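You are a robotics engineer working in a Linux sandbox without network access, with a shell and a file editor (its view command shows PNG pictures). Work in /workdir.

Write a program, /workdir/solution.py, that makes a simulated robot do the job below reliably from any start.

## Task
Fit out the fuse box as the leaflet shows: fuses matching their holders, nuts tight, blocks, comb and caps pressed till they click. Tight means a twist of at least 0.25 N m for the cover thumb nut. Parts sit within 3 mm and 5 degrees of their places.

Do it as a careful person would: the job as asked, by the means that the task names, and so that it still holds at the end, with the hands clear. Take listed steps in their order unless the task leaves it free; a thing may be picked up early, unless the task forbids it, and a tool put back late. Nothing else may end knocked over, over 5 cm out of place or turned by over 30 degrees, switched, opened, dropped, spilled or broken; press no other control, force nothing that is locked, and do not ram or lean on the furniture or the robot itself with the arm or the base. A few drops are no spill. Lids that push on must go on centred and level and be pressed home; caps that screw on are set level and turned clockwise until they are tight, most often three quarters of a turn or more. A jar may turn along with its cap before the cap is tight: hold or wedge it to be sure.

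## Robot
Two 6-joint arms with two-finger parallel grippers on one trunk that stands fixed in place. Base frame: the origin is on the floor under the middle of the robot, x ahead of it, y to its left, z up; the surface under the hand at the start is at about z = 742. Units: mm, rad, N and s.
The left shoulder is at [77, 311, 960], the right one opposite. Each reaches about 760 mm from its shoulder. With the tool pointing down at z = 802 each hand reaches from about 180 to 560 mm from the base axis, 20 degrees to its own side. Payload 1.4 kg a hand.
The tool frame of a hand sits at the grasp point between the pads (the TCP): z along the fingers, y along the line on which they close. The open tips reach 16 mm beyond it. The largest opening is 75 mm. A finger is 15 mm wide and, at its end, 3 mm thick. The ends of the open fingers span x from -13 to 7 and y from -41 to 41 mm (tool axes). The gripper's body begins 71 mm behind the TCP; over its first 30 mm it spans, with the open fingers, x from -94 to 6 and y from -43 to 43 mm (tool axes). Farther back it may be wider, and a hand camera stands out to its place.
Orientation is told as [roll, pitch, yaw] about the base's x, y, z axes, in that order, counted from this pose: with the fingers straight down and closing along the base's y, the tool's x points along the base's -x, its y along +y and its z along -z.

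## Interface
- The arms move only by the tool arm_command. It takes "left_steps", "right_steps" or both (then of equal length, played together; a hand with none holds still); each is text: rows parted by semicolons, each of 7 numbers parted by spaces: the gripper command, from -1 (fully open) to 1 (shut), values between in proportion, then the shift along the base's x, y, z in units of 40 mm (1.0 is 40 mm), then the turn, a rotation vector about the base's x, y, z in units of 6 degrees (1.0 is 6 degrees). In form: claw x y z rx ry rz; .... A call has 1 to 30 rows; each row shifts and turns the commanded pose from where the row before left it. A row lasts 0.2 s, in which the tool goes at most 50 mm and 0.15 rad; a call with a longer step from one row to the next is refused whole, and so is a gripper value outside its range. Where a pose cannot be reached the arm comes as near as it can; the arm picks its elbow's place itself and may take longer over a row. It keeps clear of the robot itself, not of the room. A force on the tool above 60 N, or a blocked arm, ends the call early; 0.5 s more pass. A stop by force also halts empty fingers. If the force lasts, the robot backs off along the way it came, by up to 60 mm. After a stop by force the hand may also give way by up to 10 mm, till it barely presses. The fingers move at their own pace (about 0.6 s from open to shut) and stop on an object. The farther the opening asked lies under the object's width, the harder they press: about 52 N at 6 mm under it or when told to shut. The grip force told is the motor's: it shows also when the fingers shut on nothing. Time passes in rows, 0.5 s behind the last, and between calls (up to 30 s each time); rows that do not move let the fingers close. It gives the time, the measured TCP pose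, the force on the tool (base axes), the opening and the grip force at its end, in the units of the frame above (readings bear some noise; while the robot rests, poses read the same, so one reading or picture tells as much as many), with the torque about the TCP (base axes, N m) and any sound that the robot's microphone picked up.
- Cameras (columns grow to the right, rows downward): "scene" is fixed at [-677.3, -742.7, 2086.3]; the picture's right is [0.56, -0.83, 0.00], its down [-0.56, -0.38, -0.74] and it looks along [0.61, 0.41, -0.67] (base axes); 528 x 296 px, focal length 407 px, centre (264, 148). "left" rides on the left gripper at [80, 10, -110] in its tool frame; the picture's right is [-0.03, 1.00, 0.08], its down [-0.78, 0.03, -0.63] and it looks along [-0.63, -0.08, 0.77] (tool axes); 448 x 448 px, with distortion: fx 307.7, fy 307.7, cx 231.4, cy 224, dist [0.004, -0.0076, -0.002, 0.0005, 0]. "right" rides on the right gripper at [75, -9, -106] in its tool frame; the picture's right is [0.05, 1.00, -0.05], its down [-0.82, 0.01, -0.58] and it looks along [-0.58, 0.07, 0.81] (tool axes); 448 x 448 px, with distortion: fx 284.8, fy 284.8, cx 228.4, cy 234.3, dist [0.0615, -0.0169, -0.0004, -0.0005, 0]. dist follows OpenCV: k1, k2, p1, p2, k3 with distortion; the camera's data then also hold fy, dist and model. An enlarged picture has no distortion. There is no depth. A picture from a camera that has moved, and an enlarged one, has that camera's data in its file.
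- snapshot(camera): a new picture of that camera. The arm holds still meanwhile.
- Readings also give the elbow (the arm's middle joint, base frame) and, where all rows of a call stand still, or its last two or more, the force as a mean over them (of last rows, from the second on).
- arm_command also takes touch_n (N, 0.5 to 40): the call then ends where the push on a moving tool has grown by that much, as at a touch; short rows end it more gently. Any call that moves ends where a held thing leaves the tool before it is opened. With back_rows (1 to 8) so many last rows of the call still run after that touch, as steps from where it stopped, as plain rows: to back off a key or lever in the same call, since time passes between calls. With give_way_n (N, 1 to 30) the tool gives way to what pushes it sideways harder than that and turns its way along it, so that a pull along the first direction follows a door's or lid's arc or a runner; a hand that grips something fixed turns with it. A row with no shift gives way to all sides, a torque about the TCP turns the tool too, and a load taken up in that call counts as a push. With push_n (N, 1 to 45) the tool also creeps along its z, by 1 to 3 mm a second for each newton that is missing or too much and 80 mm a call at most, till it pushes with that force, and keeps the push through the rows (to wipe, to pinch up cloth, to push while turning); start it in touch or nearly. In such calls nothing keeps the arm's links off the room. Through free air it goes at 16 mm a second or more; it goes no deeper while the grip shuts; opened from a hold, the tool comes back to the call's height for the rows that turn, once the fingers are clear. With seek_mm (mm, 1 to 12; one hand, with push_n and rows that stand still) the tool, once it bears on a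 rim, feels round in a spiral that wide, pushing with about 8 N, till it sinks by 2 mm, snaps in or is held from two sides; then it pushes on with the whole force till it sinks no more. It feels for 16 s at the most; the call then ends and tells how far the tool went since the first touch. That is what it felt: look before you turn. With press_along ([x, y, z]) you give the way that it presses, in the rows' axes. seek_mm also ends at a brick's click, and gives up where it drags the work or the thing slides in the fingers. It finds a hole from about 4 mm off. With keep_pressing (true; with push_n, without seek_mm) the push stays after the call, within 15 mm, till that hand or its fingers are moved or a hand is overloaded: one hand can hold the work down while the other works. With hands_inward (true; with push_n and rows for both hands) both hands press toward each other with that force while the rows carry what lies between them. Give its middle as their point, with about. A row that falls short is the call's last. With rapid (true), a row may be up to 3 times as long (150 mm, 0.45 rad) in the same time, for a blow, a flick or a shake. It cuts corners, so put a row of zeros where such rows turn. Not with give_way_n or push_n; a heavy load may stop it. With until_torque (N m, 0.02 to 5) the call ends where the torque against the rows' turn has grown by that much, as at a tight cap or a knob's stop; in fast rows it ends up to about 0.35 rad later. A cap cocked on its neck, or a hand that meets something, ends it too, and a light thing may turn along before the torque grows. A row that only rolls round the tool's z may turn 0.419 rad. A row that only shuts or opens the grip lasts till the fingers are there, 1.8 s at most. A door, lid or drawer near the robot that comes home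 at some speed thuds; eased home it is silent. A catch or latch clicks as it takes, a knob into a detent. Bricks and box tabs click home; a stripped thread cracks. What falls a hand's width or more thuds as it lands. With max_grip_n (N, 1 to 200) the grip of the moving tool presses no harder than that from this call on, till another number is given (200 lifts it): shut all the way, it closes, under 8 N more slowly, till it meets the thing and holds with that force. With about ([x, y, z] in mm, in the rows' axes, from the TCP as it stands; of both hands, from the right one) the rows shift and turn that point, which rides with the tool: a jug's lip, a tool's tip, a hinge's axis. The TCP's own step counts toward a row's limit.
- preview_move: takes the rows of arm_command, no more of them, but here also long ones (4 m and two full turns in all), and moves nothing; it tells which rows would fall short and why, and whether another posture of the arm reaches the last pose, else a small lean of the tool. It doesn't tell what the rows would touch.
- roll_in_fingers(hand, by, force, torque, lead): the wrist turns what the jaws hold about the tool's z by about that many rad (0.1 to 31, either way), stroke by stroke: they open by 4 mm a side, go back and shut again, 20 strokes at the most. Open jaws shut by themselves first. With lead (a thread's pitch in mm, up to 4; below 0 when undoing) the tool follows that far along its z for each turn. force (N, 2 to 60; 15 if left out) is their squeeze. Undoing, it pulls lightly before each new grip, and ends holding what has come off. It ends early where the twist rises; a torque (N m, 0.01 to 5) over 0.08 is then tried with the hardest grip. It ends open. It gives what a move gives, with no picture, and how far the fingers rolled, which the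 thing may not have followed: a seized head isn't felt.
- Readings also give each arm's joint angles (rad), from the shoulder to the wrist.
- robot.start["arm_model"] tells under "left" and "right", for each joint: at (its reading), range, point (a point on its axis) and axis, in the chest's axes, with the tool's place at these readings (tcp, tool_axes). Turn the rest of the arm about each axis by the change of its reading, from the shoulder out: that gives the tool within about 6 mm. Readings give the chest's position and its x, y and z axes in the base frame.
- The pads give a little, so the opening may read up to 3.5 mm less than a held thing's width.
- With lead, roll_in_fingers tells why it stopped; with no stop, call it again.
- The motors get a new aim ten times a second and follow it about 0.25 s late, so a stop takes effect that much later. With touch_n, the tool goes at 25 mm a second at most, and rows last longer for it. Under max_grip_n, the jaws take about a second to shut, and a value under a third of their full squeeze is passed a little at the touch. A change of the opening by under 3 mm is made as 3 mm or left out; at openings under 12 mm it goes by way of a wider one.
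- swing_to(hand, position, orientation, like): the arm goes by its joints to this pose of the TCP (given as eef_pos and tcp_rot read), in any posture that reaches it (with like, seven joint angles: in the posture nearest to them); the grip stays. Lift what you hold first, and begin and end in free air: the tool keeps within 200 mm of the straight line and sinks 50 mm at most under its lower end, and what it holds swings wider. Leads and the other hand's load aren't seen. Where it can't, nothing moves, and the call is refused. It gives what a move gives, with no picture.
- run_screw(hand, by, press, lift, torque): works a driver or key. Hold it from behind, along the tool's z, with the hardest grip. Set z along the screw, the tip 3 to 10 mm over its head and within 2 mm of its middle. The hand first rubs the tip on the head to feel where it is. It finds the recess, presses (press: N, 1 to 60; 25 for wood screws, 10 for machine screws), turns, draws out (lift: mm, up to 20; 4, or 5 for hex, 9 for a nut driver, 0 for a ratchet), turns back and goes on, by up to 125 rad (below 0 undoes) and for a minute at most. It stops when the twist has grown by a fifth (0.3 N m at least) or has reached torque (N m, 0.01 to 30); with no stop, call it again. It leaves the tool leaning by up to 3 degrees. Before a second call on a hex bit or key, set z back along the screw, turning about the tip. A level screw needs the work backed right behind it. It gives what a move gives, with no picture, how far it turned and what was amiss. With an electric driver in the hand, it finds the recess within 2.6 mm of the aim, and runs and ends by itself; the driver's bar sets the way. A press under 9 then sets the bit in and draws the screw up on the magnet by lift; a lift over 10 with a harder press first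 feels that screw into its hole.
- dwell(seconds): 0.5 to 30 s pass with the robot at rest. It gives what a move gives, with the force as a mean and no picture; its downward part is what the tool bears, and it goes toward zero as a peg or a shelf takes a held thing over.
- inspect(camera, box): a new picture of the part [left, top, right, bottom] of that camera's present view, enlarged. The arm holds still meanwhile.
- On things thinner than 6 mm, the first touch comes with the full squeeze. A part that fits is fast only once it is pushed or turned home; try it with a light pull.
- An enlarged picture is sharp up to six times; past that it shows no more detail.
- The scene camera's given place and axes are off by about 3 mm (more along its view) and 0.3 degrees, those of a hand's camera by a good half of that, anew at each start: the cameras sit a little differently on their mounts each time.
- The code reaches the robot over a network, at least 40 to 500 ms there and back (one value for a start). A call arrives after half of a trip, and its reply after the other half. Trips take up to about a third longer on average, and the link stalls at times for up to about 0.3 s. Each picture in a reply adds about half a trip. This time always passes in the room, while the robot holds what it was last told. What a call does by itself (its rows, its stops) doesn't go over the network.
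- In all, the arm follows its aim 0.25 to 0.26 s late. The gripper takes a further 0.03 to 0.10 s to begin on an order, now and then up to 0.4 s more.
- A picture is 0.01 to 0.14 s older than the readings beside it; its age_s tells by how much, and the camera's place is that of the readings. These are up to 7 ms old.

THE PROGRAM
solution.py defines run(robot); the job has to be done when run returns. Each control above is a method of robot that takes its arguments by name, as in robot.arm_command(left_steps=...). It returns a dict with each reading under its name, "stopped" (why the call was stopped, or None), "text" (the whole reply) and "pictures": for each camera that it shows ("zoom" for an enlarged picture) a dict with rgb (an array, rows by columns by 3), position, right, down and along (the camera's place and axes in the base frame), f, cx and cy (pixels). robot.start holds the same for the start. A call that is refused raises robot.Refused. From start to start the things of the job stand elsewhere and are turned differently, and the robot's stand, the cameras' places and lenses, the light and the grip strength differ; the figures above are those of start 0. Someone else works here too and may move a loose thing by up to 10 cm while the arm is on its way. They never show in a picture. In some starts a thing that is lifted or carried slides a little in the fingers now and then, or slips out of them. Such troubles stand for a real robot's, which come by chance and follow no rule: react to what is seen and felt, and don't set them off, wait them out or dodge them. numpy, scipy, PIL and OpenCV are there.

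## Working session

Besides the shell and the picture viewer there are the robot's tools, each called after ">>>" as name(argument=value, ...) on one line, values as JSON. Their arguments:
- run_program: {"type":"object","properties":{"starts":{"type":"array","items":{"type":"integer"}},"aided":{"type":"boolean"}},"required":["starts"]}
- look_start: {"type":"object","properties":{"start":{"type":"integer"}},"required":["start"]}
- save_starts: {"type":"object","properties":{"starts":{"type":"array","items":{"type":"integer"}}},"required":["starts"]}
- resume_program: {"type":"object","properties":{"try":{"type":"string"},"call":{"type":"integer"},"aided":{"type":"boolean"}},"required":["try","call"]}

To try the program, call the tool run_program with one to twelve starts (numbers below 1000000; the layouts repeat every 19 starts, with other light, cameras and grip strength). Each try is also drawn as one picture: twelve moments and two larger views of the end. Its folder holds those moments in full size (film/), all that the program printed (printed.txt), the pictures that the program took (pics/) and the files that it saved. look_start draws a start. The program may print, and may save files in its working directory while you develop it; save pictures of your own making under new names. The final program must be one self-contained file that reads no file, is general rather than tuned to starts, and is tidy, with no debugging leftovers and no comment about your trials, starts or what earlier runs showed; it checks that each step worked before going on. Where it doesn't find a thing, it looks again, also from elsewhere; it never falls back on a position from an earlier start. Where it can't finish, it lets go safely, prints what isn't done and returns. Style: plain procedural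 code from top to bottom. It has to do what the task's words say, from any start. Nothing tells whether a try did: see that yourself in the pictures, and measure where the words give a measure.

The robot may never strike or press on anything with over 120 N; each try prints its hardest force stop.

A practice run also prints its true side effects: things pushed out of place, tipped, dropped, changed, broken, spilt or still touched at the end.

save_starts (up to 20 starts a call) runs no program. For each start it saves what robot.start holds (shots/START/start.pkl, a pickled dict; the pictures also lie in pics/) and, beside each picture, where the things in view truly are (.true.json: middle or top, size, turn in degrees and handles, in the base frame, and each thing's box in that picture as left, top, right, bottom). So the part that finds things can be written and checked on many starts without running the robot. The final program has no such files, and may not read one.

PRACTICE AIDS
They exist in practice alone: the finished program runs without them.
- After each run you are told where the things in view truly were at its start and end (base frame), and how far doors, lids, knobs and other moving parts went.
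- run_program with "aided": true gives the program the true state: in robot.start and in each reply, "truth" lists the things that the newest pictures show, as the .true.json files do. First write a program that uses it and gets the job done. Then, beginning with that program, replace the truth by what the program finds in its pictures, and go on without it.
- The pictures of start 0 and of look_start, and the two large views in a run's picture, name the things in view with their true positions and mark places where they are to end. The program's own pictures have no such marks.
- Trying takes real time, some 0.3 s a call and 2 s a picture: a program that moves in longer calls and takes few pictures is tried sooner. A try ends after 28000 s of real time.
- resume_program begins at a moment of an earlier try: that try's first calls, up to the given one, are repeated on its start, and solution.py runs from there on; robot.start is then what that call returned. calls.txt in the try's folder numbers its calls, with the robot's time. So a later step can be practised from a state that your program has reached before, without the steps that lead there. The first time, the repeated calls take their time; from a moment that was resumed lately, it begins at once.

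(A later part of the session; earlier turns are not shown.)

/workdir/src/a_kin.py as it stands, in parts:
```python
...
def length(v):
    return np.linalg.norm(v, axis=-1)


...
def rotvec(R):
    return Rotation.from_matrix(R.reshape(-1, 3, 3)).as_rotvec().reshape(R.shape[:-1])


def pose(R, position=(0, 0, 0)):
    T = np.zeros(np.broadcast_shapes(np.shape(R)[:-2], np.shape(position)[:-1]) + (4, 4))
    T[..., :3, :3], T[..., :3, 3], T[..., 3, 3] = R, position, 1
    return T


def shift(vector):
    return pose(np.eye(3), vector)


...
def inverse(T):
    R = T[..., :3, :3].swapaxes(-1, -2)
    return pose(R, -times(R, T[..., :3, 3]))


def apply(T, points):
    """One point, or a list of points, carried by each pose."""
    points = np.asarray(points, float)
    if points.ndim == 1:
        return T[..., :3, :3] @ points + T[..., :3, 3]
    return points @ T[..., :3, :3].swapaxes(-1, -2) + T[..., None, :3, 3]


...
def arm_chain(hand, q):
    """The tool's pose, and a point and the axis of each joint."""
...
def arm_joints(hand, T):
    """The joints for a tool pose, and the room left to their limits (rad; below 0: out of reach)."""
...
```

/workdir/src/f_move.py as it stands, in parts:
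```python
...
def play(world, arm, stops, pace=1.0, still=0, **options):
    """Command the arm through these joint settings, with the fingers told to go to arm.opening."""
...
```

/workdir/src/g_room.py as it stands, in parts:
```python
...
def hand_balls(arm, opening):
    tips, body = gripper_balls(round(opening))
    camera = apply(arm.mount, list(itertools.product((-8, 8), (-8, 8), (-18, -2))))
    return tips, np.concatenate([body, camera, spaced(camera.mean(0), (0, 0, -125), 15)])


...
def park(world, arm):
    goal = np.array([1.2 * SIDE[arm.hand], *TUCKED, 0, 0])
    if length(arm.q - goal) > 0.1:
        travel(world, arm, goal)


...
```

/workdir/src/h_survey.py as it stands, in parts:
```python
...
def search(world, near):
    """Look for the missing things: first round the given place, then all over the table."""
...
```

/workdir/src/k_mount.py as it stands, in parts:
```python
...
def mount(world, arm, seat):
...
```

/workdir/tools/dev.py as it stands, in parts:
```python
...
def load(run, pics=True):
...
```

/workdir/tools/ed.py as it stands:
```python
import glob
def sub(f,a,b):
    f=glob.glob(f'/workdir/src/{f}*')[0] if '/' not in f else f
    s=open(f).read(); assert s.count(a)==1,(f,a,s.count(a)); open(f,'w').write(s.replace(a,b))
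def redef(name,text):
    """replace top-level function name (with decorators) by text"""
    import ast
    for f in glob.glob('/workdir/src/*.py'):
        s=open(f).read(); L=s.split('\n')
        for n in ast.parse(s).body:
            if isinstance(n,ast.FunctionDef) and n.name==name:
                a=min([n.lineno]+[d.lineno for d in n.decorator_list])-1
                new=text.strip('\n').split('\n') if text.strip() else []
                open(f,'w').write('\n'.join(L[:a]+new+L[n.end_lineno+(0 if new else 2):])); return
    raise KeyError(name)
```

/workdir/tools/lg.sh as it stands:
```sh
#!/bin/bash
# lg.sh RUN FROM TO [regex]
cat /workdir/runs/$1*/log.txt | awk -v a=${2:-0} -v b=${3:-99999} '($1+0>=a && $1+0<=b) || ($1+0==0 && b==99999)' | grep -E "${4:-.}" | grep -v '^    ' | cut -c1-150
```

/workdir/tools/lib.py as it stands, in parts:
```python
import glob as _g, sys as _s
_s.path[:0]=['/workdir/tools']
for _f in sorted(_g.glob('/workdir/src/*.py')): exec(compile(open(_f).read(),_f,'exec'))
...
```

>>> resume_program(try="021_start192", call=278)

```text
start 192: the program ran to its end; ended at 392 s after 10 calls; force stops 0; side effects: none; picture: runs/027_start192/film.png
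truly, at the start (base frame, mm): blue cartridge fuse middle [466.0, 400.0, 754.0], turned -46.0 degrees; red cartridge fuse middle [444.0, 588.0, 754.0], turned -2.0 degrees; yellow cartridge fuse middle [289.0, 185.0, 754.0], turned 39.0 degrees; fuse box cover middle [530.0, -152.0, 758.0], turned -79.0 degrees; blue fuse holder middle [413.0, 466.0, 762.0], turned -77.0 degrees; fuse cap middle [631.0, 232.0, 746.0], turned 128.0 degrees; red fuse holder middle [442.0, 316.0, 762.0], turned -53.0 degrees; green fuse holder middle [576.0, 547.0, 746.0], turned -81.0 degrees; fuse cap middle [366.0, -207.0, 746.0], turned -3.0 degrees; yellow fuse holder middle [308.0, 539.0, 746.0], turned -58.0 degrees; fuse cap middle [497.0, -313.0, 746.0], turned 67.0 degrees; isolator block middle [283.0, 373.0, 753.0], turned 78.0 degrees; busbar comb middle [692.0, 450.0, 740.0], turned -3.0 degrees; cover thumb nut middle [376.0, -78.0, 742.0], turned 99.0 degrees; cover thumb nut middle [663.0, -104.0, 742.0], turned 52.0 degrees; fuse rack middle [564.0, 395.0, 745.0], turned -86.0 degrees
truly, at the end (base frame, mm): blue cartridge fuse middle [466.0, 400.0, 754.0], turned -46.0 degrees; red cartridge fuse middle [444.0, 588.0, 754.0], turned -2.0 degrees; fuse box cover middle [530.0, -152.0, 758.0], turned -79.0 degrees; blue fuse holder middle [413.0, 466.0, 762.0], turned -77.0 degrees; fuse cap middle [631.0, 232.0, 746.0], turned 128.0 degrees; red fuse holder middle [442.0, 316.0, 762.0], turned -53.0 degrees; green fuse holder middle [576.0, 547.0, 746.0], turned -81.0 degrees; yellow fuse holder middle [308.0, 539.0, 746.0], turned -58.0 degrees; isolator block middle [509.0, 165.0, 792.0], turned -87.0 degrees; busbar comb middle [692.0, 450.0, 740.0],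 turned -3.0 degrees; cover thumb nut middle [663.0, -104.0, 742.0], turned 52.0 degrees; fuse box base middle [511.0, 121.0, 780.0], turned -86.0 degrees; fuse rack middle [564.0, 395.0, 745.0], turned -86.0 degrees; fuse box leaflet middle [823.0, 173.0, 864.0], turned -91.0 degrees
1
```

View /workdir/v/m.png

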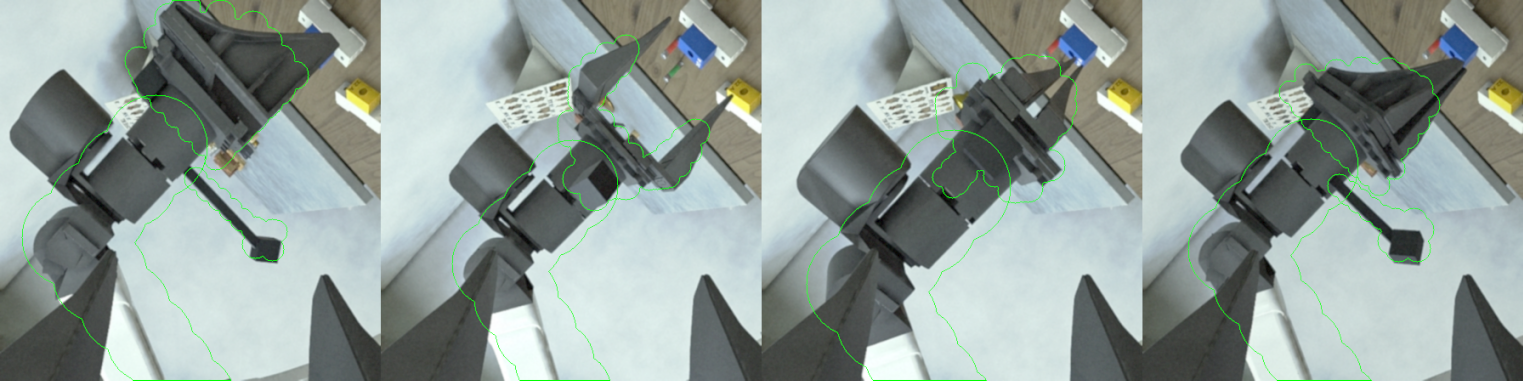

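```bash
cd /workdir && cat > /tmp/e.py <<'E'
import sys; sys.path[:0]=['/workdir/tools']
from ed import *
redef('arm_balls','''
def arm_balls(arm, q):
    T, points, axes = arm_chain(arm.hand, q)
    elbow, hinge, wrist = np.moveaxis(points[..., 2:5, :], -2, 0)
    return np.stack([*np.linspace(elbow, hinge, 7), (hinge + wrist) / 2, wrist, wrist + 72 * axes[..., 4, :],
                     apply(T, (-44, 0, -130))], -2)
''')
E
python /tmp/e.py; cat > /tmp/t.py <<'E'
import sys,re; sys.path[:0]=['/workdir/tools']
from sv import *
w=pickle.load(open('runs/021_start192/ck278.pkl','rb')); a,b=w.arms
out=pickle.load(open('v/prev.pkl','rb')); E=[]
for n,(t,qa,Q,D) in enumerate(out):
    m=re.search(r'\(row (\d+): the arm would meet the other arm; short by ([\d.]+)',t)
    if m:
        k=int(m[1]); B=[]
        for arm,q in ((a,qa),(b,Q[k])):
            T=arm_chain(arm.hand,q)[0]; tp,h=hand_balls(arm,(25,75)[n//28%2]); c=arm_balls(arm,q); B.append((T,np.concatenate([apply(T,tp),apply(T,h),c]),np.repeat([0,11,45],[len(tp),len(h),len(c)])))
        d=length(B[0][1][:,None]-B[1][1])-B[0][2][:,None]-B[1][2]; u,v=np.unravel_index(d.argmin(),d.shape); E.append(d.min())
        if d.min()>8: print(n,k,m[2],round(d.min()),apply(inverse(B[0][0]),B[0][1][u]).astype(int),apply(inverse(B[1][0]),B[1][1][v]).astype(int))
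print(np.sort(E)[::5].round())
E
python /tmp/t.py
```

```text
[-39. -33. -29. -27. -26. -24. -22. -21. -21. -20. -19. -18. -17. -15. -14. -12.]
```

```bash
cd /workdir && echo "021_start192/ck278.pkl" > ck.txt
```

```text
(no output)
```

>>> resume_program(try="021_start192", call=278)

```text
start 192: the program ran to its end; ended at 524 s after 115 calls; force stops 0; side effects: none; picture: runs/028_start192/film.png
truly, at the start (base frame, mm): blue cartridge fuse middle [466.0, 400.0, 754.0], turned -46.0 degrees; red cartridge fuse middle [444.0, 588.0, 754.0], turned -2.0 degrees; yellow cartridge fuse middle [289.0, 185.0, 754.0], turned 39.0 degrees; fuse box cover middle [530.0, -152.0, 758.0], turned -79.0 degrees; blue fuse holder middle [413.0, 466.0, 762.0], turned -77.0 degrees; fuse cap middle [631.0, 232.0, 746.0], turned 128.0 degrees; red fuse holder middle [442.0, 316.0, 762.0], turned -53.0 degrees; green fuse holder middle [576.0, 547.0, 746.0], turned -81.0 degrees; fuse cap middle [366.0, -207.0, 746.0], turned -3.0 degrees; yellow fuse holder middle [308.0, 539.0, 746.0], turned -58.0 degrees; fuse cap middle [497.0, -313.0, 746.0], turned 67.0 degrees; isolator block middle [283.0, 373.0, 753.0], turned 78.0 degrees; busbar comb middle [692.0, 450.0, 740.0], turned -3.0 degrees; cover thumb nut middle [376.0, -78.0, 742.0], turned 99.0 degrees; cover thumb nut middle [663.0, -104.0, 742.0], turned 52.0 degrees; fuse rack middle [564.0, 395.0, 745.0], turned -86.0 degrees
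truly, at the end (base frame, mm): blue cartridge fuse middle [466.0, 400.0, 754.0], turned -46.0 degrees; fuse box cover middle [530.0, -152.0, 758.0], turned -79.0 degrees; blue fuse holder middle [510.0, 136.0, 787.0], turned -86.0 degrees; fuse cap middle [631.0, 232.0, 746.0], turned 128.0 degrees; red fuse holder middle [511.0, 114.0, 787.0], turned -86.0 degrees; green fuse holder middle [291.0, 2.0, 746.0], turned 139.0 degrees; yellow fuse holder middle [308.0, 539.0, 746.0], turned -58.0 degrees; isolator block middle [509.0, 165.0, 792.0], turned -87.0 degrees; busbar comb middle [692.0, 450.0, 740.0], turned -3.0 degrees; cover thumb nut middle [376.0, -78.0, 742.0], turned 99.0 degrees; cover thumb nut middle [663.0, -104.0, 742.0], turned 52.0 degrees; fuse box base middle [511.0, 121.0, 780.0], turned -86.0 degrees
393 Trouble('the arm did not get there')
6
```

```bash
cd /workdir && tools/lg.sh 028 0 99999 'LEG|SEAT|>>|lower|Trou|Error|File|offer'
```

```text
278 bhold LEG left .21 seat .00 
306 bhold lowered [0.4 -0.6 3.8] [-1.5 1.0 2.5] 
311  >> heard: snap 
316 bhold SEATED? 1 [0.3 -0.7 -0.2 0.1 -0.4 -0.4] 
316 rhold LEG left .20 seat 5.0 
355 rhold lowered [0.6 -0.4 4.1] [-3.3 1.2 2.0] 
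360  >> heard: snap 
365 rhold SEATED? 1 [0.0 -0.8 0.0 0.6 -0.1 -0.4] 
365 ghold LEG left 5.7 table 35.0 
392 ghold LEG left 2.9 table 40.0 
393  >> left hand out of reach, approached as far as the arm can: row 15 (row 15: the arm would meet the robot's body; short by 15.0 mm and 0.017 rad)
  File "solution.py", line 12, in run
  File "/workdir/src/l_job.py", line 49, in do_job
  File "/workdir/src/l_job.py", line 34, in deliver
  File "/workdir/src/j_hands.py", line 62, in pick_up
  File "/workdir/src/j_hands.py", line 26, in come_over
  File "/workdir/src/g_room.py", line 131, in travel
  File "/workdir/src/f_move.py", line 57, in play
lib.Trouble: the arm did not get there
```

```bash
cd /workdir && cat > /tmp/t.py <<'E'
import sys,re; sys.path[:0]=['/workdir/tools']
from sv import *
w=pickle.load(open('runs/028_start192/ck392.pkl','rb')); a,b=w.arms
e=load('runs/028_start192',False)[-1]; C=arm_chain('left',a.command)[0]; rows=e[2]['left_steps'].split(';'); print(len(rows),a.command)
for k,row in enumerate(rows):
    v=np.array(row.split(),float); C=pose(rot(v[4:]*6*DEG)@C[:3,:3],C[:3,3]+40*v[1:4]); q=arm_joints('left',C)[0]
    if k>11: print(k+1,q,C[:3,3].astype(int),apply(C,a.mount[:3,3]).astype(int),arm_balls(a,q)[[0,6,8,9]].astype(int).tolist())
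E
python /tmp/t.py
```

```text
18 [-0.64  0.59  1.85  0.68 -0.64 -1.63]
13 [-0.96  0.24  2.29 -0.02  0.11  0.11] [290  -3 832] [208  92 874] [[107, 232, 1216], [217, 77, 1051], [242, 40, 992], [275, -6, 1035]]
14 [-0.98  0.21  2.32 -0.08  0.17  0.24] [287  -9 839] [194  78 873] [[101, 237, 1218], [207, 80, 1051], [233, 41, 994], [264, -5, 1040]]
15 [-0.98  0.24  2.44 -0.25  0.17  0.24] [281   0 816] [187  89 846] [[105, 231, 1216], [196, 95, 1025], [223, 55, 969], [254, 10, 1016]]
16 [-0.98  0.26  2.55 -0.42  0.17  0.24] [272  13 797] [178 103 823] [[109, 226, 1214], [184, 113, 1002], [212, 71, 948], [242, 28, 997]]
17 [-0.98  0.26  2.55 -0.42  0.17  0.24] [272  13 797] [178 103 823] [[109, 226, 1214], [184, 113, 1002], [212, 71, 948], [242, 28, 997]]
18 [-0.98  0.26  2.55 -0.42  0.17  0.24] [272  13 797] [178 103 823] [[109, 226, 1214], [184, 113, 1002], [212, 71, 948], [242, 28, 997]]
```

```bash
cd /workdir && cat > tools/x1.py <<'E'
a,b=w.arms; park(w,b); rng=np.random.default_rng(0); out=[]
play(w,a,[arm_joints('left',pose(TOOL_DOWN,(400,200,900)))[0]],1,3)
while len(out)<150:
    T=pose(rot(EZ,rng.uniform(0,6.3))@rot(EY,rng.uniform(0,1.))@rot(EZ,rng.uniform(0,6.3))@TOOL_DOWN,(390,rng.uniform(-100,650),rng.uniform(745,900)))
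    T=shift(np.outer(np.arange(24),(-10,0,0)))@T; Q,room=arm_joints('left',T); n=(room<.03).argmax() if room.min()<.03 else 24
    if n<14: continue
    Q=np.concatenate([np.linspace(a.command,Q[0],8)[:-1],Q[:n]]); T=arm_chain('left',Q)[0]
    rows=np.column_stack([np.full(len(Q)-1,1-2*a.opening/75),np.diff(T[:,:3,3],axis=0)/40,rotvec(T[1:,:3,:3]@T[:-1,:3,:3].swapaxes(1,2))/(6*DEG)])
    out.append((w.robot.preview_move(left_steps=';'.join(' '.join(f'{v:.5f}' for v in r) for r in rows))['text'],Q))
pickle.dump(out,open('/workdir/v/prev.pkl','wb'))
E
echo "021_start192/ck278.pkl x1.py" > ck.txt
```

```text
(no output)
```

>>> resume_program(try="021_start192", call=278)

```text
start 192: the program ran to its end; ended at 386 s after 152 calls; force stops 0; side effects: none; picture: runs/029_start192/film.png
truly, at the start (base frame, mm): blue cartridge fuse middle [466.0, 400.0, 754.0], turned -46.0 degrees; red cartridge fuse middle [444.0, 588.0, 754.0], turned -2.0 degrees; yellow cartridge fuse middle [289.0, 185.0, 754.0], turned 39.0 degrees; fuse box cover middle [530.0, -152.0, 758.0], turned -79.0 degrees; blue fuse holder middle [413.0, 466.0, 762.0], turned -77.0 degrees; fuse cap middle [631.0, 232.0, 746.0], turned 128.0 degrees; red fuse holder middle [442.0, 316.0, 762.0], turned -53.0 degrees; green fuse holder middle [576.0, 547.0, 746.0], turned -81.0 degrees; fuse cap middle [366.0, -207.0, 746.0], turned -3.0 degrees; yellow fuse holder middle [308.0, 539.0, 746.0], turned -58.0 degrees; fuse cap middle [497.0, -313.0, 746.0], turned 67.0 degrees; isolator block middle [283.0, 373.0, 753.0], turned 78.0 degrees; busbar comb middle [692.0, 450.0, 740.0], turned -3.0 degrees; cover thumb nut middle [376.0, -78.0, 742.0], turned 99.0 degrees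; cover thumb nut middle [663.0, -104.0, 742.0], turned 52.0 degrees; fuse rack middle [564.0, 395.0, 745.0], turned -86.0 degrees
truly, at the end (base frame, mm): blue cartridge fuse middle [466.0, 400.0, 754.0], turned -46.0 degrees; fuse box cover middle [530.0, -152.0, 758.0], turned -79.0 degrees; blue fuse holder middle [413.0, 466.0, 762.0], turned -77.0 degrees; fuse cap middle [631.0, 232.0, 746.0], turned 128.0 degrees; red fuse holder middle [442.0, 316.0, 762.0], turned -53.0 degrees; green fuse holder middle [576.0, 547.0, 746.0], turned -81.0 degrees; yellow fuse holder middle [308.0, 539.0, 746.0], turned -58.0 degrees; isolator block middle [509.0, 165.0, 792.0], turned -87.0 degrees; busbar comb middle [692.0, 450.0, 740.0], turned -3.0 degrees; cover thumb nut middle [376.0, -78.0, 742.0], turned 99.0 degrees; cover thumb nut middle [663.0, -104.0, 742.0], turned 52.0 degrees; fuse box base middle [511.0, 121.0, 780.0], turned -86.0 degrees; fuse rack middle [564.0, 395.0, 745.0], turned -86.0 degrees; fuse box leaflet middle [823.0, 173.0, 864.0], turned -91.0 degrees
1
```

```bash
cd /workdir && cat > /tmp/t.py <<'E'
import sys,re; sys.path[:0]=['/workdir/tools']
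from sv import *
w=pickle.load(open('runs/021_start192/ck278.pkl','rb')); a,b=w.arms
print(load('runs/028_start192',False)[-1][3]['left_eef_pos'])
out=pickle.load(open('v/prev.pkl','rb')); free=[]; n=0
for t,Q in out:
    m=re.search(r"\(row (\d+): the arm would meet the robot's body; short by ([\d.]+)",t); k=int(m[1]) if m else len(Q)
    T=arm_chain('left',Q)[0]; cam=apply(T,a.mount[:3,3]); B=arm_balls(a,Q)[:,5:]
    if m or 'fall short' not in t: free.append(np.hstack([cam,Q])[:k])
    if m:
        n+=1
        if n<22: print(k,m[2],Q[k,1:],'cam',cam[k].astype(int),'arm',B[k,B[k,:,0].argmin()].astype(int))
F=np.concatenate(free); print(n,[(z,int(F[(F[:,2]>z)&(F[:,2]<z+30)&(abs(F[:,1])<350),0].min())) for z in range(780,1000,30)])
E
python /tmp/t.py
```

```text
[285.3, -4.3, 829.5]
27 7.0 [ 0.11  2.6   0.43 -0.86 -1.3 ] cam [237 247 824] arm [ 221  219 1057]
21 5.0 [ 0.55  2.34  0.81 -0.87  0.78] cam [201 436 967] arm [130 525 899]
25 5.0 [-0.25  2.83  0.31  0.3  -1.43] cam [165 469 948] arm [ 161  331 1070]
24 7.0 [-0.09  2.66  0.46  0.3   1.83] cam [148  77 888] arm [ 165  194 1077]
25 6.0 [ 0.56  2.26  0.31 -0.45  0.35] cam [169 144 857] arm [ 274  131 1006]
20 12.0 [ 0.37  2.47  0.38  0.18 -1.51] cam [310 198 881] arm [ 202  127 1025]
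21 6.0 [ 0.2   2.73  0.26 -0.43  1.25] cam [242 292 914] arm [ 184  406 1029]
27 4.0 [-0.21  2.46  0.94 -0.01 -0.85] cam [208 283 983] arm [ 168  189 1130]
28 4.0 [0.39 2.37 0.71 0.15 0.09] cam [155 359 914] arm [261 415 895]
21 8.0 [ 0.93  2.79 -1.34  0.62 -1.8 ] cam [188 510 865] arm [191 369 880]
28 8.0 [-0.29  2.9  -0.4   0.43 -0.85] cam [180 163 921] arm [  66  209 1061]
30 10.0 [-0.16  2.54  0.83  0.24 -0.37] cam [102 386 974] arm [ 202  361 1106]
28 9.0 [ 0.14  2.45  0.88 -0.21 -0.  ] cam [133 332 958] arm [241 383 940]
30 10.0 [ 0.09  2.35  0.51 -0.01  1.02] cam [ 76  74 933] arm [ 166  114 1099]
21 12.0 [ 0.15  2.77  0.43  0.95 -0.86] cam [195 266 981] arm [ 133  165 1032]
26 12.0 [ 0.16  2.76 -0.19  0.19  0.46] cam [169 379 823] arm [ 158  421 1032]
21 13.0 [ 0.8   1.38  1.3   0.57 -1.51] cam [263 -97 998] arm [ 129  -99 1067]
21 13.0 [ 0.61  1.84  1.01  0.06 -1.44] cam [326  73 909] arm [ 225    3 1050]
28 9.0 [-0.11  2.76  0.59  0.85 -0.56] cam [126 382 985] arm [ 190  285 1065]
26 6.0 [-0.08  2.63  0.52 -0.01 -0.25] cam [148 286 913] arm [ 189  216 1081]
28 8.0 [ 0.32  2.36  0.84  0.45 -0.58] cam [171 426 965] arm [272 379 918]Traceback (most recent call last):
  File "/tmp/t.py", line 13, in <module>
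    F=np.concatenate(free); print(n,[(z,int(F[(F[:,2]>z)&(F[:,2]<z+30)&(abs(F[:,1])<350),0].min())) for z in range(780,1000,30)])
                                            ~~~~~~~~~~~~~~~~~~~~~~~~~~~~~~~~~~~~~~~~~~~~~~~~~~~^^
    return umr_minimum(a, axis, None, out, keepdims, initial, where)
ValueError: zero-size array to reduction operation minimum which has no identity
```

```bash
cd /workdir && wc -l src/* && ls tools
```

```text
      0 src/__pycache__
    176 src/a_kin.py
    149 src/b_shapes.py
    170 src/c_fit.py
    163 src/d_find.py
    159 src/e_calib.py
    138 src/f_move.py
    182 src/g_room.py
    174 src/h_survey.py
    188 src/i_plan.py
    138 src/j_hands.py
    143 src/k_mount.py
     49 src/l_job.py
   1829 totalwc: src/__pycache__: Is a directory
```

```bash
cd /workdir && cat src/a_kin.py src/b_shapes.py
```

```text
import functools
import itertools
import math
from contextlib import suppress
from types import SimpleNamespace as Record

import cv2
import numpy as np
from scipy import ndimage
from scipy.spatial import ConvexHull, cKDTree
from scipy.spatial.transform import Rotation

# ---------------------------------------------------------------------------
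# Rigid motions: 4 x 4 matrices in mm and rad, singly or in arrays
# ---------------------------------------------------------------------------
DEG = math.pi / 180
EX, EY, EZ = np.eye(3)
HANDS = ("left", "right")


def length(v):
    return np.linalg.norm(v, axis=-1)


def unit(v):
    return np.asarray(v) / np.maximum(length(v), 1e-12)[..., None]


def rot(axis, angle=1.0):
    vectors = np.asarray(angle, float)[..., None] * axis
    return Rotation.from_rotvec(vectors.reshape(-1, 3)).as_matrix().reshape(vectors.shape + (3,))


def rotvec(R):
    return Rotation.from_matrix(R.reshape(-1, 3, 3)).as_rotvec().reshape(R.shape[:-1])


def pose(R, position=(0, 0, 0)):
    T = np.zeros(np.broadcast_shapes(np.shape(R)[:-2], np.shape(position)[:-1]) + (4, 4))
    T[..., :3, :3], T[..., :3, 3], T[..., 3, 3] = R, position, 1
    return T


def shift(vector):
    return pose(np.eye(3), vector)


def spin(axis, angle):
    return pose(rot(axis, angle))


def times(R, v):
    return (R @ np.asarray(v, float)[..., None])[..., 0]


def inverse(T):
    R = T[..., :3, :3].swapaxes(-1, -2)
    return pose(R, -times(R, T[..., :3, 3]))


def apply(T, points):
    """One point, or a list of points, carried by each pose."""
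    points = np.asarray(points, float)
    if points.ndim == 1:
        return T[..., :3, :3] @ points + T[..., :3, 3]
    return points @ T[..., :3, :3].swapaxes(-1, -2) + T[..., None, :3, 3]


def nudged(T, step):
    return T @ pose(rot(step[..., :3]), step[..., 3:])


def difference(A, B):
    """The turn and the shift that lead from pose A to pose B, in A's frame."""
    D = inverse(A) @ B
    return np.concatenate([rotvec(D[..., :3, :3]), D[..., :3, 3]], -1)


# ---------------------------------------------------------------------------
# Arm kinematics. Joints: azimuth, shoulder, elbow, wrist pitch, wrist yaw, roll
# ---------------------------------------------------------------------------
SIDE = {"left": 1.0, "right": -1.0}
TOOL_DOWN = np.diag([-1.0, 1.0, -1.0])
SHOULDER_OUT, UPPER_ARM, FOREARM, ELBOW_BEND, WRIST_LINK = 20.0, 264.0, 252.2, 0.2402, 73.9
WRIST_IN_TOOL = np.array([-44.0, 0.0, -166.4])
JOINT_LOW = np.array([-2.5, -1.535, 0.24, -1.535, -1.535, -2.059])
JOINT_HIGH = np.array([2.5, 2.059, 3.054, 1.535, 1.535, 2.059])
JOINT_USUAL = np.array([0.0, 0.5, 1.4, 1.0, 0.0, 0.0])
JOINT_LAG = np.array([0.0024, 0.0047, 0.004, 0.0022, 0.003, 0.003])
JOINT_STIFFNESS = np.array([80.0, 80.0, 80.0, 10.0, 10.0, 10.0])

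# How far the true arm may differ from its readings: the joints' offsets, gains, give under weight and play,
# the links' lengths, the seat of the arm on the trunk and that of the camera on the hand.
ERROR_SPREAD = np.concatenate([
    np.array([0.5, 0.5, 0.5, 2.5, 2.5, 2.5]) * DEG, np.full(6, 0.4 * DEG),
    np.array([0.01, 0.05, 0.05, 0.5, 0.5, 0.5]) * DEG, np.full(6, 0.1 * DEG), np.full(3, 0.7),
    np.repeat([1.0 * DEG, 6.0], 3), np.repeat([0.2 * DEG, 1.8], 3)])


def arm_base(hand):
    return np.array([60.0, 300.0 * SIDE[hand], 960.1])


def read_joints(reply, hand):
    q, s = reply[hand + "_joint angles"], SIDE[hand]
    return np.array([-s * q[0], q[1], q[3], q[4], s * (q[5] - math.pi / 2), s * q[6]])


def read_pose(reply, hand):
    turn = Rotation.from_euler("xyz", reply[hand + "_tcp_rot"]).as_matrix()
    return pose(turn @ TOOL_DOWN, reply[hand + "_eef_pos"])


def arm_chain(hand, q):
    """The tool's pose, and a point and the axis of each joint."""
    heading = rot(EZ, q[..., 0])
    out, across = heading[..., 0], heading[..., 1]
    points = [arm_base(hand) + 0 * out, arm_base(hand) + SHOULDER_OUT * out]
    pitch = np.cumsum(q[..., 1:4], -1) - (0, ELBOW_BEND, 0)
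    for k, link in enumerate((UPPER_ARM, FOREARM, WRIST_LINK)):
        points.append(points[-1] + link * (np.sin(pitch[..., k, None]) * out + np.cos(pitch[..., k, None]) * EZ))
    wrist = heading @ rot(EY, pitch[..., 2] - math.pi)
    R = wrist @ rot(EX, q[..., 4]) @ rot(EZ, q[..., 5]) @ TOOL_DOWN
    axes = np.stack([heading[..., 2], across, across, across, wrist[..., 0], -R[..., 2]], -2)
    return pose(R, points[-1] - R @ WRIST_IN_TOOL), np.stack(points + points[-1:], -2), axes


def arm_joints(hand, T):
    """The joints for a tool pose, and the room left to their limits (rad; below 0: out of reach)."""
    R, p = T[..., :3, :3], T[..., :3, 3]
    wrist = p + R @ WRIST_IN_TOOL - arm_base(hand)
    azimuth = np.arctan2(wrist[..., 1], wrist[..., 0])
    c, s = np.cos(azimuth), np.sin(azimuth)
    z_out = R[..., 0, 2] * c + R[..., 1, 2] * s
    yaw = np.arcsin(np.clip(R[..., 1, 2] * c - R[..., 0, 2] * s, -1, 1))
    pitch = np.arctan2(z_out, R[..., 2, 2]) % (2 * math.pi)
    r = np.hypot(wrist[..., 0], wrist[..., 1]) - SHOULDER_OUT - WRIST_LINK * np.sin(pitch)
    h = wrist[..., 2] - WRIST_LINK * np.cos(pitch)
    cosine = (r * r + h * h - UPPER_ARM ** 2 - FOREARM ** 2) / (2 * UPPER_ARM * FOREARM)
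    bend = np.arccos(np.clip(cosine, -1, 1))
    lift = np.arctan2(r, h) - np.arctan2(FOREARM * np.sin(bend), UPPER_ARM + FOREARM * np.cos(bend))
    hinge = np.stack([-np.cos(pitch) * c, -np.cos(pitch) * s, np.sin(pitch)], -1)
    roll = np.arctan2(-(R[..., :, 1] * hinge).sum(-1), -(R[..., :, 0] * hinge).sum(-1))
    elbow = bend + ELBOW_BEND
    q = np.stack([azimuth, lift, elbow, pitch - lift - elbow, yaw, roll], -1)
    room = np.minimum(q - JOINT_LOW, JOINT_HIGH - q)
    room[..., 2] = np.where(cosine > 1, 1 - cosine, np.minimum(room[..., 2], 2 * (1 - cosine)))
    return q, room.min(-1)


def weight_torques(hand, q):
    """Roughly what the arm's own weight puts on each joint (N m)."""
    T, points, axes = arm_chain(hand, q)
    centres = np.stack([points[..., 1:3, :].mean(-2), points[..., 2:4, :].mean(-2),
                        points[..., 4, :] + 50 * axes[..., 4, :], apply(T, (-44, 0, -160)), apply(T, (-40, 0, -90))], -2)
    borne = np.triu(np.ones((6, 6)))[:, 1:] * (1.3, 1.0, 0.46, 0.35, 0.7)
    levers = borne @ centres - borne.sum(1)[:, None] * points
    return 9.81e-3 * (np.cross(levers, -EZ) * axes).sum(-1)


def true_tool(hand, errors, q):
    """Where the tool truly is when the joints read q."""
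    offset, gain, give, play, stretch, seat = np.split(errors[..., :-6], [6, 12, 18, 24, 27], -1)
    torques = weight_torques(hand, q)
    T, points, _ = arm_chain(hand, q + offset + gain * (q - JOINT_USUAL) + give * torques + play * np.tanh(torques / 0.03))
    T[..., :3, 3] += (stretch[..., None] * unit(np.diff(points[..., 1:5, :], axis=-2))).sum(-2) - arm_base(hand)
    return nudged(shift(arm_base(hand)), seat) @ T


def joints_for(arm, T):
    """The joint readings at which the tool truly has the pose T, and the room left to their limits."""
    aim = T
    for _ in range(3):
        q = arm_joints(arm.hand, aim)[0]
        aim = T @ inverse(true_tool(arm.hand, arm.errors, q)) @ arm_chain(arm.hand, q)[0]
    return arm_joints(arm.hand, aim)


# ---------------------------------------------------------------------------
# Shapes: each kind of thing is a list of convex solids, in mm at size 1
# ---------------------------------------------------------------------------
PAINT = {
    "white": (225, 225, 220), "grey": (95, 100, 110), "black": (35, 35, 38), "steel": (170, 170, 175),
    "blue": (35, 75, 180), "red": (195, 35, 40), "green": (45, 140, 60), "yellow": (235, 195, 45),
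    "orange": (215, 85, 35), "copper": (215, 130, 75), "board": (185, 135, 100), "pine": (240, 205, 160),
    "table": (100, 85, 75), "paper": (220, 220, 220), "gloss": (75, 78, 85),
}


def solid(corners, paint, trust=1.0):
    """A convex solid: its planes, and its edges with the two planes that meet in each."""
    corners = np.asarray(corners, float)
    hull = ConvexHull(corners)
    first, plane_of = np.unique(hull.equations.round(4) + 0.0, axis=0, return_index=True, return_inverse=True)[1:]
    planes, edges = hull.equations[first], []
    for i, neighbours in enumerate(hull.neighbors):
        for j in neighbours:
            if plane_of[i] < plane_of[j]:
                ends = corners[np.intersect1d(hull.simplices[i], hull.simplices[j])]
                edges.append([ends[0], ends[1], planes[plane_of[i], :3], planes[plane_of[j], :3]])
    middle = (corners.min(0) + corners.max(0)) / 2
    return Record(corners=corners, planes=planes, edges=np.array(edges), paint=paint, trust=trust,
                  middle=middle, radius=np.linalg.norm(corners - middle, axis=1).max())


def cuboid(x, y, z, paint, trust=1.0, bevel=0.0):
    """A box. A range given as one number runs from its negative to it."""
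    spans = np.array([(-v, v) if np.isscalar(v) else sorted(v) for v in (x, y, z)], float)
    insets = [bevel * (1 - axis) for axis in np.eye(3)] if bevel else [np.zeros(3)]
    corners = [c for inset in insets for c in itertools.product(*(spans + np.outer(inset, (1, -1))))]
    return solid(corners, paint, trust)


def turned(x, y, profile, paint, trust=1.0, sides=15):
    """A solid of revolution about z through (x, y), from its (radius, height) pairs."""
    angles = np.arange(sides) * 2 * math.pi / sides
    swell = 1 + (math.pi / sides) ** 2 / 4
    return solid([(x + swell * r * math.cos(a), y + swell * r * math.sin(a), z) for r, z in profile for a in angles],
                 paint, trust)


def rod(x, y, radius, z, paint, trust=1.0, sides=11):
    return turned(x, y, [(radius, z[0]), (radius, z[1])], paint, trust, sides)


def mark(x, y, z, paint, trust=1.0):
    return cuboid(x, y, (z - 0.1, z + 0.05), paint, trust)


COLOURS = ("blue", "red", "green", "yellow")
BLOCKS, ROUND = ("isolator", "holder"), ("fuse", "cap", "nut")
SHOULDER_Z, NOSE_Z, NOSE_Y, TERMINAL_Y = 29.8, 54.0, 22.0, 37.0
FLOOR_Z, RAIL_Z, RIM_Z, STUD_X, STUD_Z = 22.8, 30.0, 44.4, 85.0, 89.3
COVER_Z = 30.75
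SLOT_EDGES = np.array([-62.5, -26.1, -4.0, 18.1, 40.2, 62.3])
COMB_PINS = (-48.0, -19.2, 2.9, 24.9, 47.0)


def block_shape(half, paint, top):
    return [cuboid(half, 45, (5.8, SHOULDER_Z), "white"), cuboid(half, NOSE_Y, (SHOULDER_Z, top), paint),
            cuboid(half, (18.2, 45), (0, 5.8), "white", 0.3, 1.1), cuboid(half, (-18.2, -45), (0, 5.8), "white", 0.3, 1.1)]


def box_shape(strips):
    solids = [cuboid(125, 90, (0, 19.6), "board", 0.2, 1.5), cuboid(102, 62, (19.6, FLOOR_Z), "white", 0.5),
              cuboid(68, 17.4, (FLOOR_Z, RAIL_Z), "grey")]
    solids += [mark((x - 6, x + 6), 2.5, RAIL_Z, "black") for x in range(-50, 51, 20)]
    for s in (-1, 1):
        solids += [cuboid((99 * s, 102 * s), 62, (FLOOR_Z, RIM_Z), "white"),
                   cuboid(99, (59 * s, 62 * s), (FLOOR_Z, RIM_Z), "white"),
                   cuboid((62.6 * s, 68.7 * s), 17.1, (29, 41.8), "grey", 0.5, 1),
                   rod(STUD_X * s, 0, 6, (FLOOR_Z, 72), "white", 0.5), rod(STUD_X * s, 0, 2.4, (72, STUD_Z), "steel", 0.5)]
        solids += [mark((a + 0.8, b - 0.8), (47.7 * s, 56.4 * s), FLOOR_Z, paint)
                   for a, b, paint in zip(SLOT_EDGES, SLOT_EDGES[1:], strips)]
    return solids


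def cover_shape():
    plate = (COVER_Z - 3, COVER_Z)
    solids = [cuboid(36.8, (-53.3, -38.4), (COVER_Z - 1, 45.4), "grey", 0.5, 1), mark(35, (-51.9, -39.7), 45.4, "white", 0.5)]
    for s in (-1, 1):
        solids += [cuboid(102, (22.9 * s, 62 * s), plate, "white"), cuboid((62.85 * s, 102 * s), 22.9, plate, "white"),
                   cuboid((99 * s, 102 * s), 62, (0, plate[0]), "white", 0.5),
                   cuboid(99, (59 * s, 62 * s), (0, plate[0]), "white", 0.5),
                   mark((STUD_X * s - 3.25, STUD_X * s + 3.25), 3.25, COVER_Z, "black")]
    return solids


@functools.lru_cache(None)
def shape(kind, colour=None, size=1.0):
    """The solids of a kind of thing, with the origin in the middle of its underside."""
    if kind == "leaflet":
        return [solid([(x, y, z) for x, z in ((0, 0), (126, 270), (170, 0)) for y in (-215, 215)], "paper")]
    if size != 1:
        return [solid(s.corners * size, s.paint, s.trust) for s in shape(kind, colour)]
    if kind == "box":
        return box_shape(("grey",) + colour if colour else ())
    if kind == "cover":
        return cover_shape()
    if kind == "rack":
        return [cuboid(100, 45, (0, 20), "pine")]
    if kind == "isolator":
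        return block_shape(17.8, "grey", 53.5) + [cuboid(13, 4.2, (52.5, 63), "black", 0.1, 1)]
    if kind == "holder":
        return block_shape(10.8, colour, NOSE_Z) + [rod(0, 0, 5.65, (NOSE_Z - 0.1, NOSE_Z + 0.05), "black")]
    if kind == "comb":
        return ([cuboid(54.5, 5, (8.6, 14.5), "orange"), cuboid(12, 4.8, (13.5, 26), "orange", 1, 1)]
                + [turned(x, 0, [(1.2, 0), (2, 3), (2, 8.6)], "copper", 0.5, 7) for x in COMB_PINS])
    if kind == "fuse":
        return [rod(0, 0, 5, (0, 9), "table", 0), rod(0, 0, 4.8, (9, 29), colour, 1, 15),
                rod(0, 0, 5, (29, 37.2), "table", 0, 15), turned(0, 0, [(5, 37.2), (4.2, 38)], "steel")]
    if kind == "cap":
        return [turned(0, 0, [(9.4, 0), (9.4, 17.6), (8, 20), (1, 21)], "black")]
    return [turned(0, 0, [(11.9, 3.6), (12.3, 4), (12.3, 13.6), (11.9, 14)], "black", 0.7),
            rod(0, 0, 11.8, (6, 14.05), "gloss", 0.7, 15), rod(0, 0, 6.9, (0, 3.6), "black", 0.3),
            rod(0, 0, 2.8, (-0.05, 14.1), "black", 2)]


def corners_of(solids):
    return np.concatenate([s.corners for s in solids])


def middle_of(solids):
    corners = corners_of(solids)
    return (corners.min(0) + corners.max(0)) / 2


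def resting_poses(kind, solids):
    """The ways a thing can lie on a level top at height 0, with its middle over the origin; upright comes first."""
    turns = {"holder": [(EY, 90), (EY, 180), (EX, 90)], "isolator": [(EY, 90), (EX, 90)], "fuse": [(EY, 90)],
             "cap": [(EY, 90), (EY, 180)], "nut": [(EY, 90), (EY, 180)],
             "comb": [(EX, 90), (EX, -90), (EX, 180)]}.get(kind, [])
    poses = [spin(axis, angle * DEG) @ shift(-middle_of(solids)) for axis, angle in [(EZ, 0)] * (kind != "comb") + turns]
    return [shift(-apply(T, corners_of(solids))[:, 2].min() * EZ) @ T for T in poses]


@functools.lru_cache(None)
def gripper_shape(gap):
    """What the gripper hides from its own camera, with a margin."""
    solids = [cuboid((-94, 8), 65, (-100, -60), "black", 0)]
    for s in (-1, 1):
        cuts = [[(x, s * (gap / 2 + y), z) for x in (back, 9) for y in (-2, thick)]
                for z, back, thick in ((19, -8, 5), (-12, -37, 11), (-45, -80, 25), (-70, -92, 25))]
        solids += [solid(cuts[0] + cuts[1], "black", 0), solid(cuts[1] + cuts[2] + cuts[3], "black", 0)]
    return solids
```

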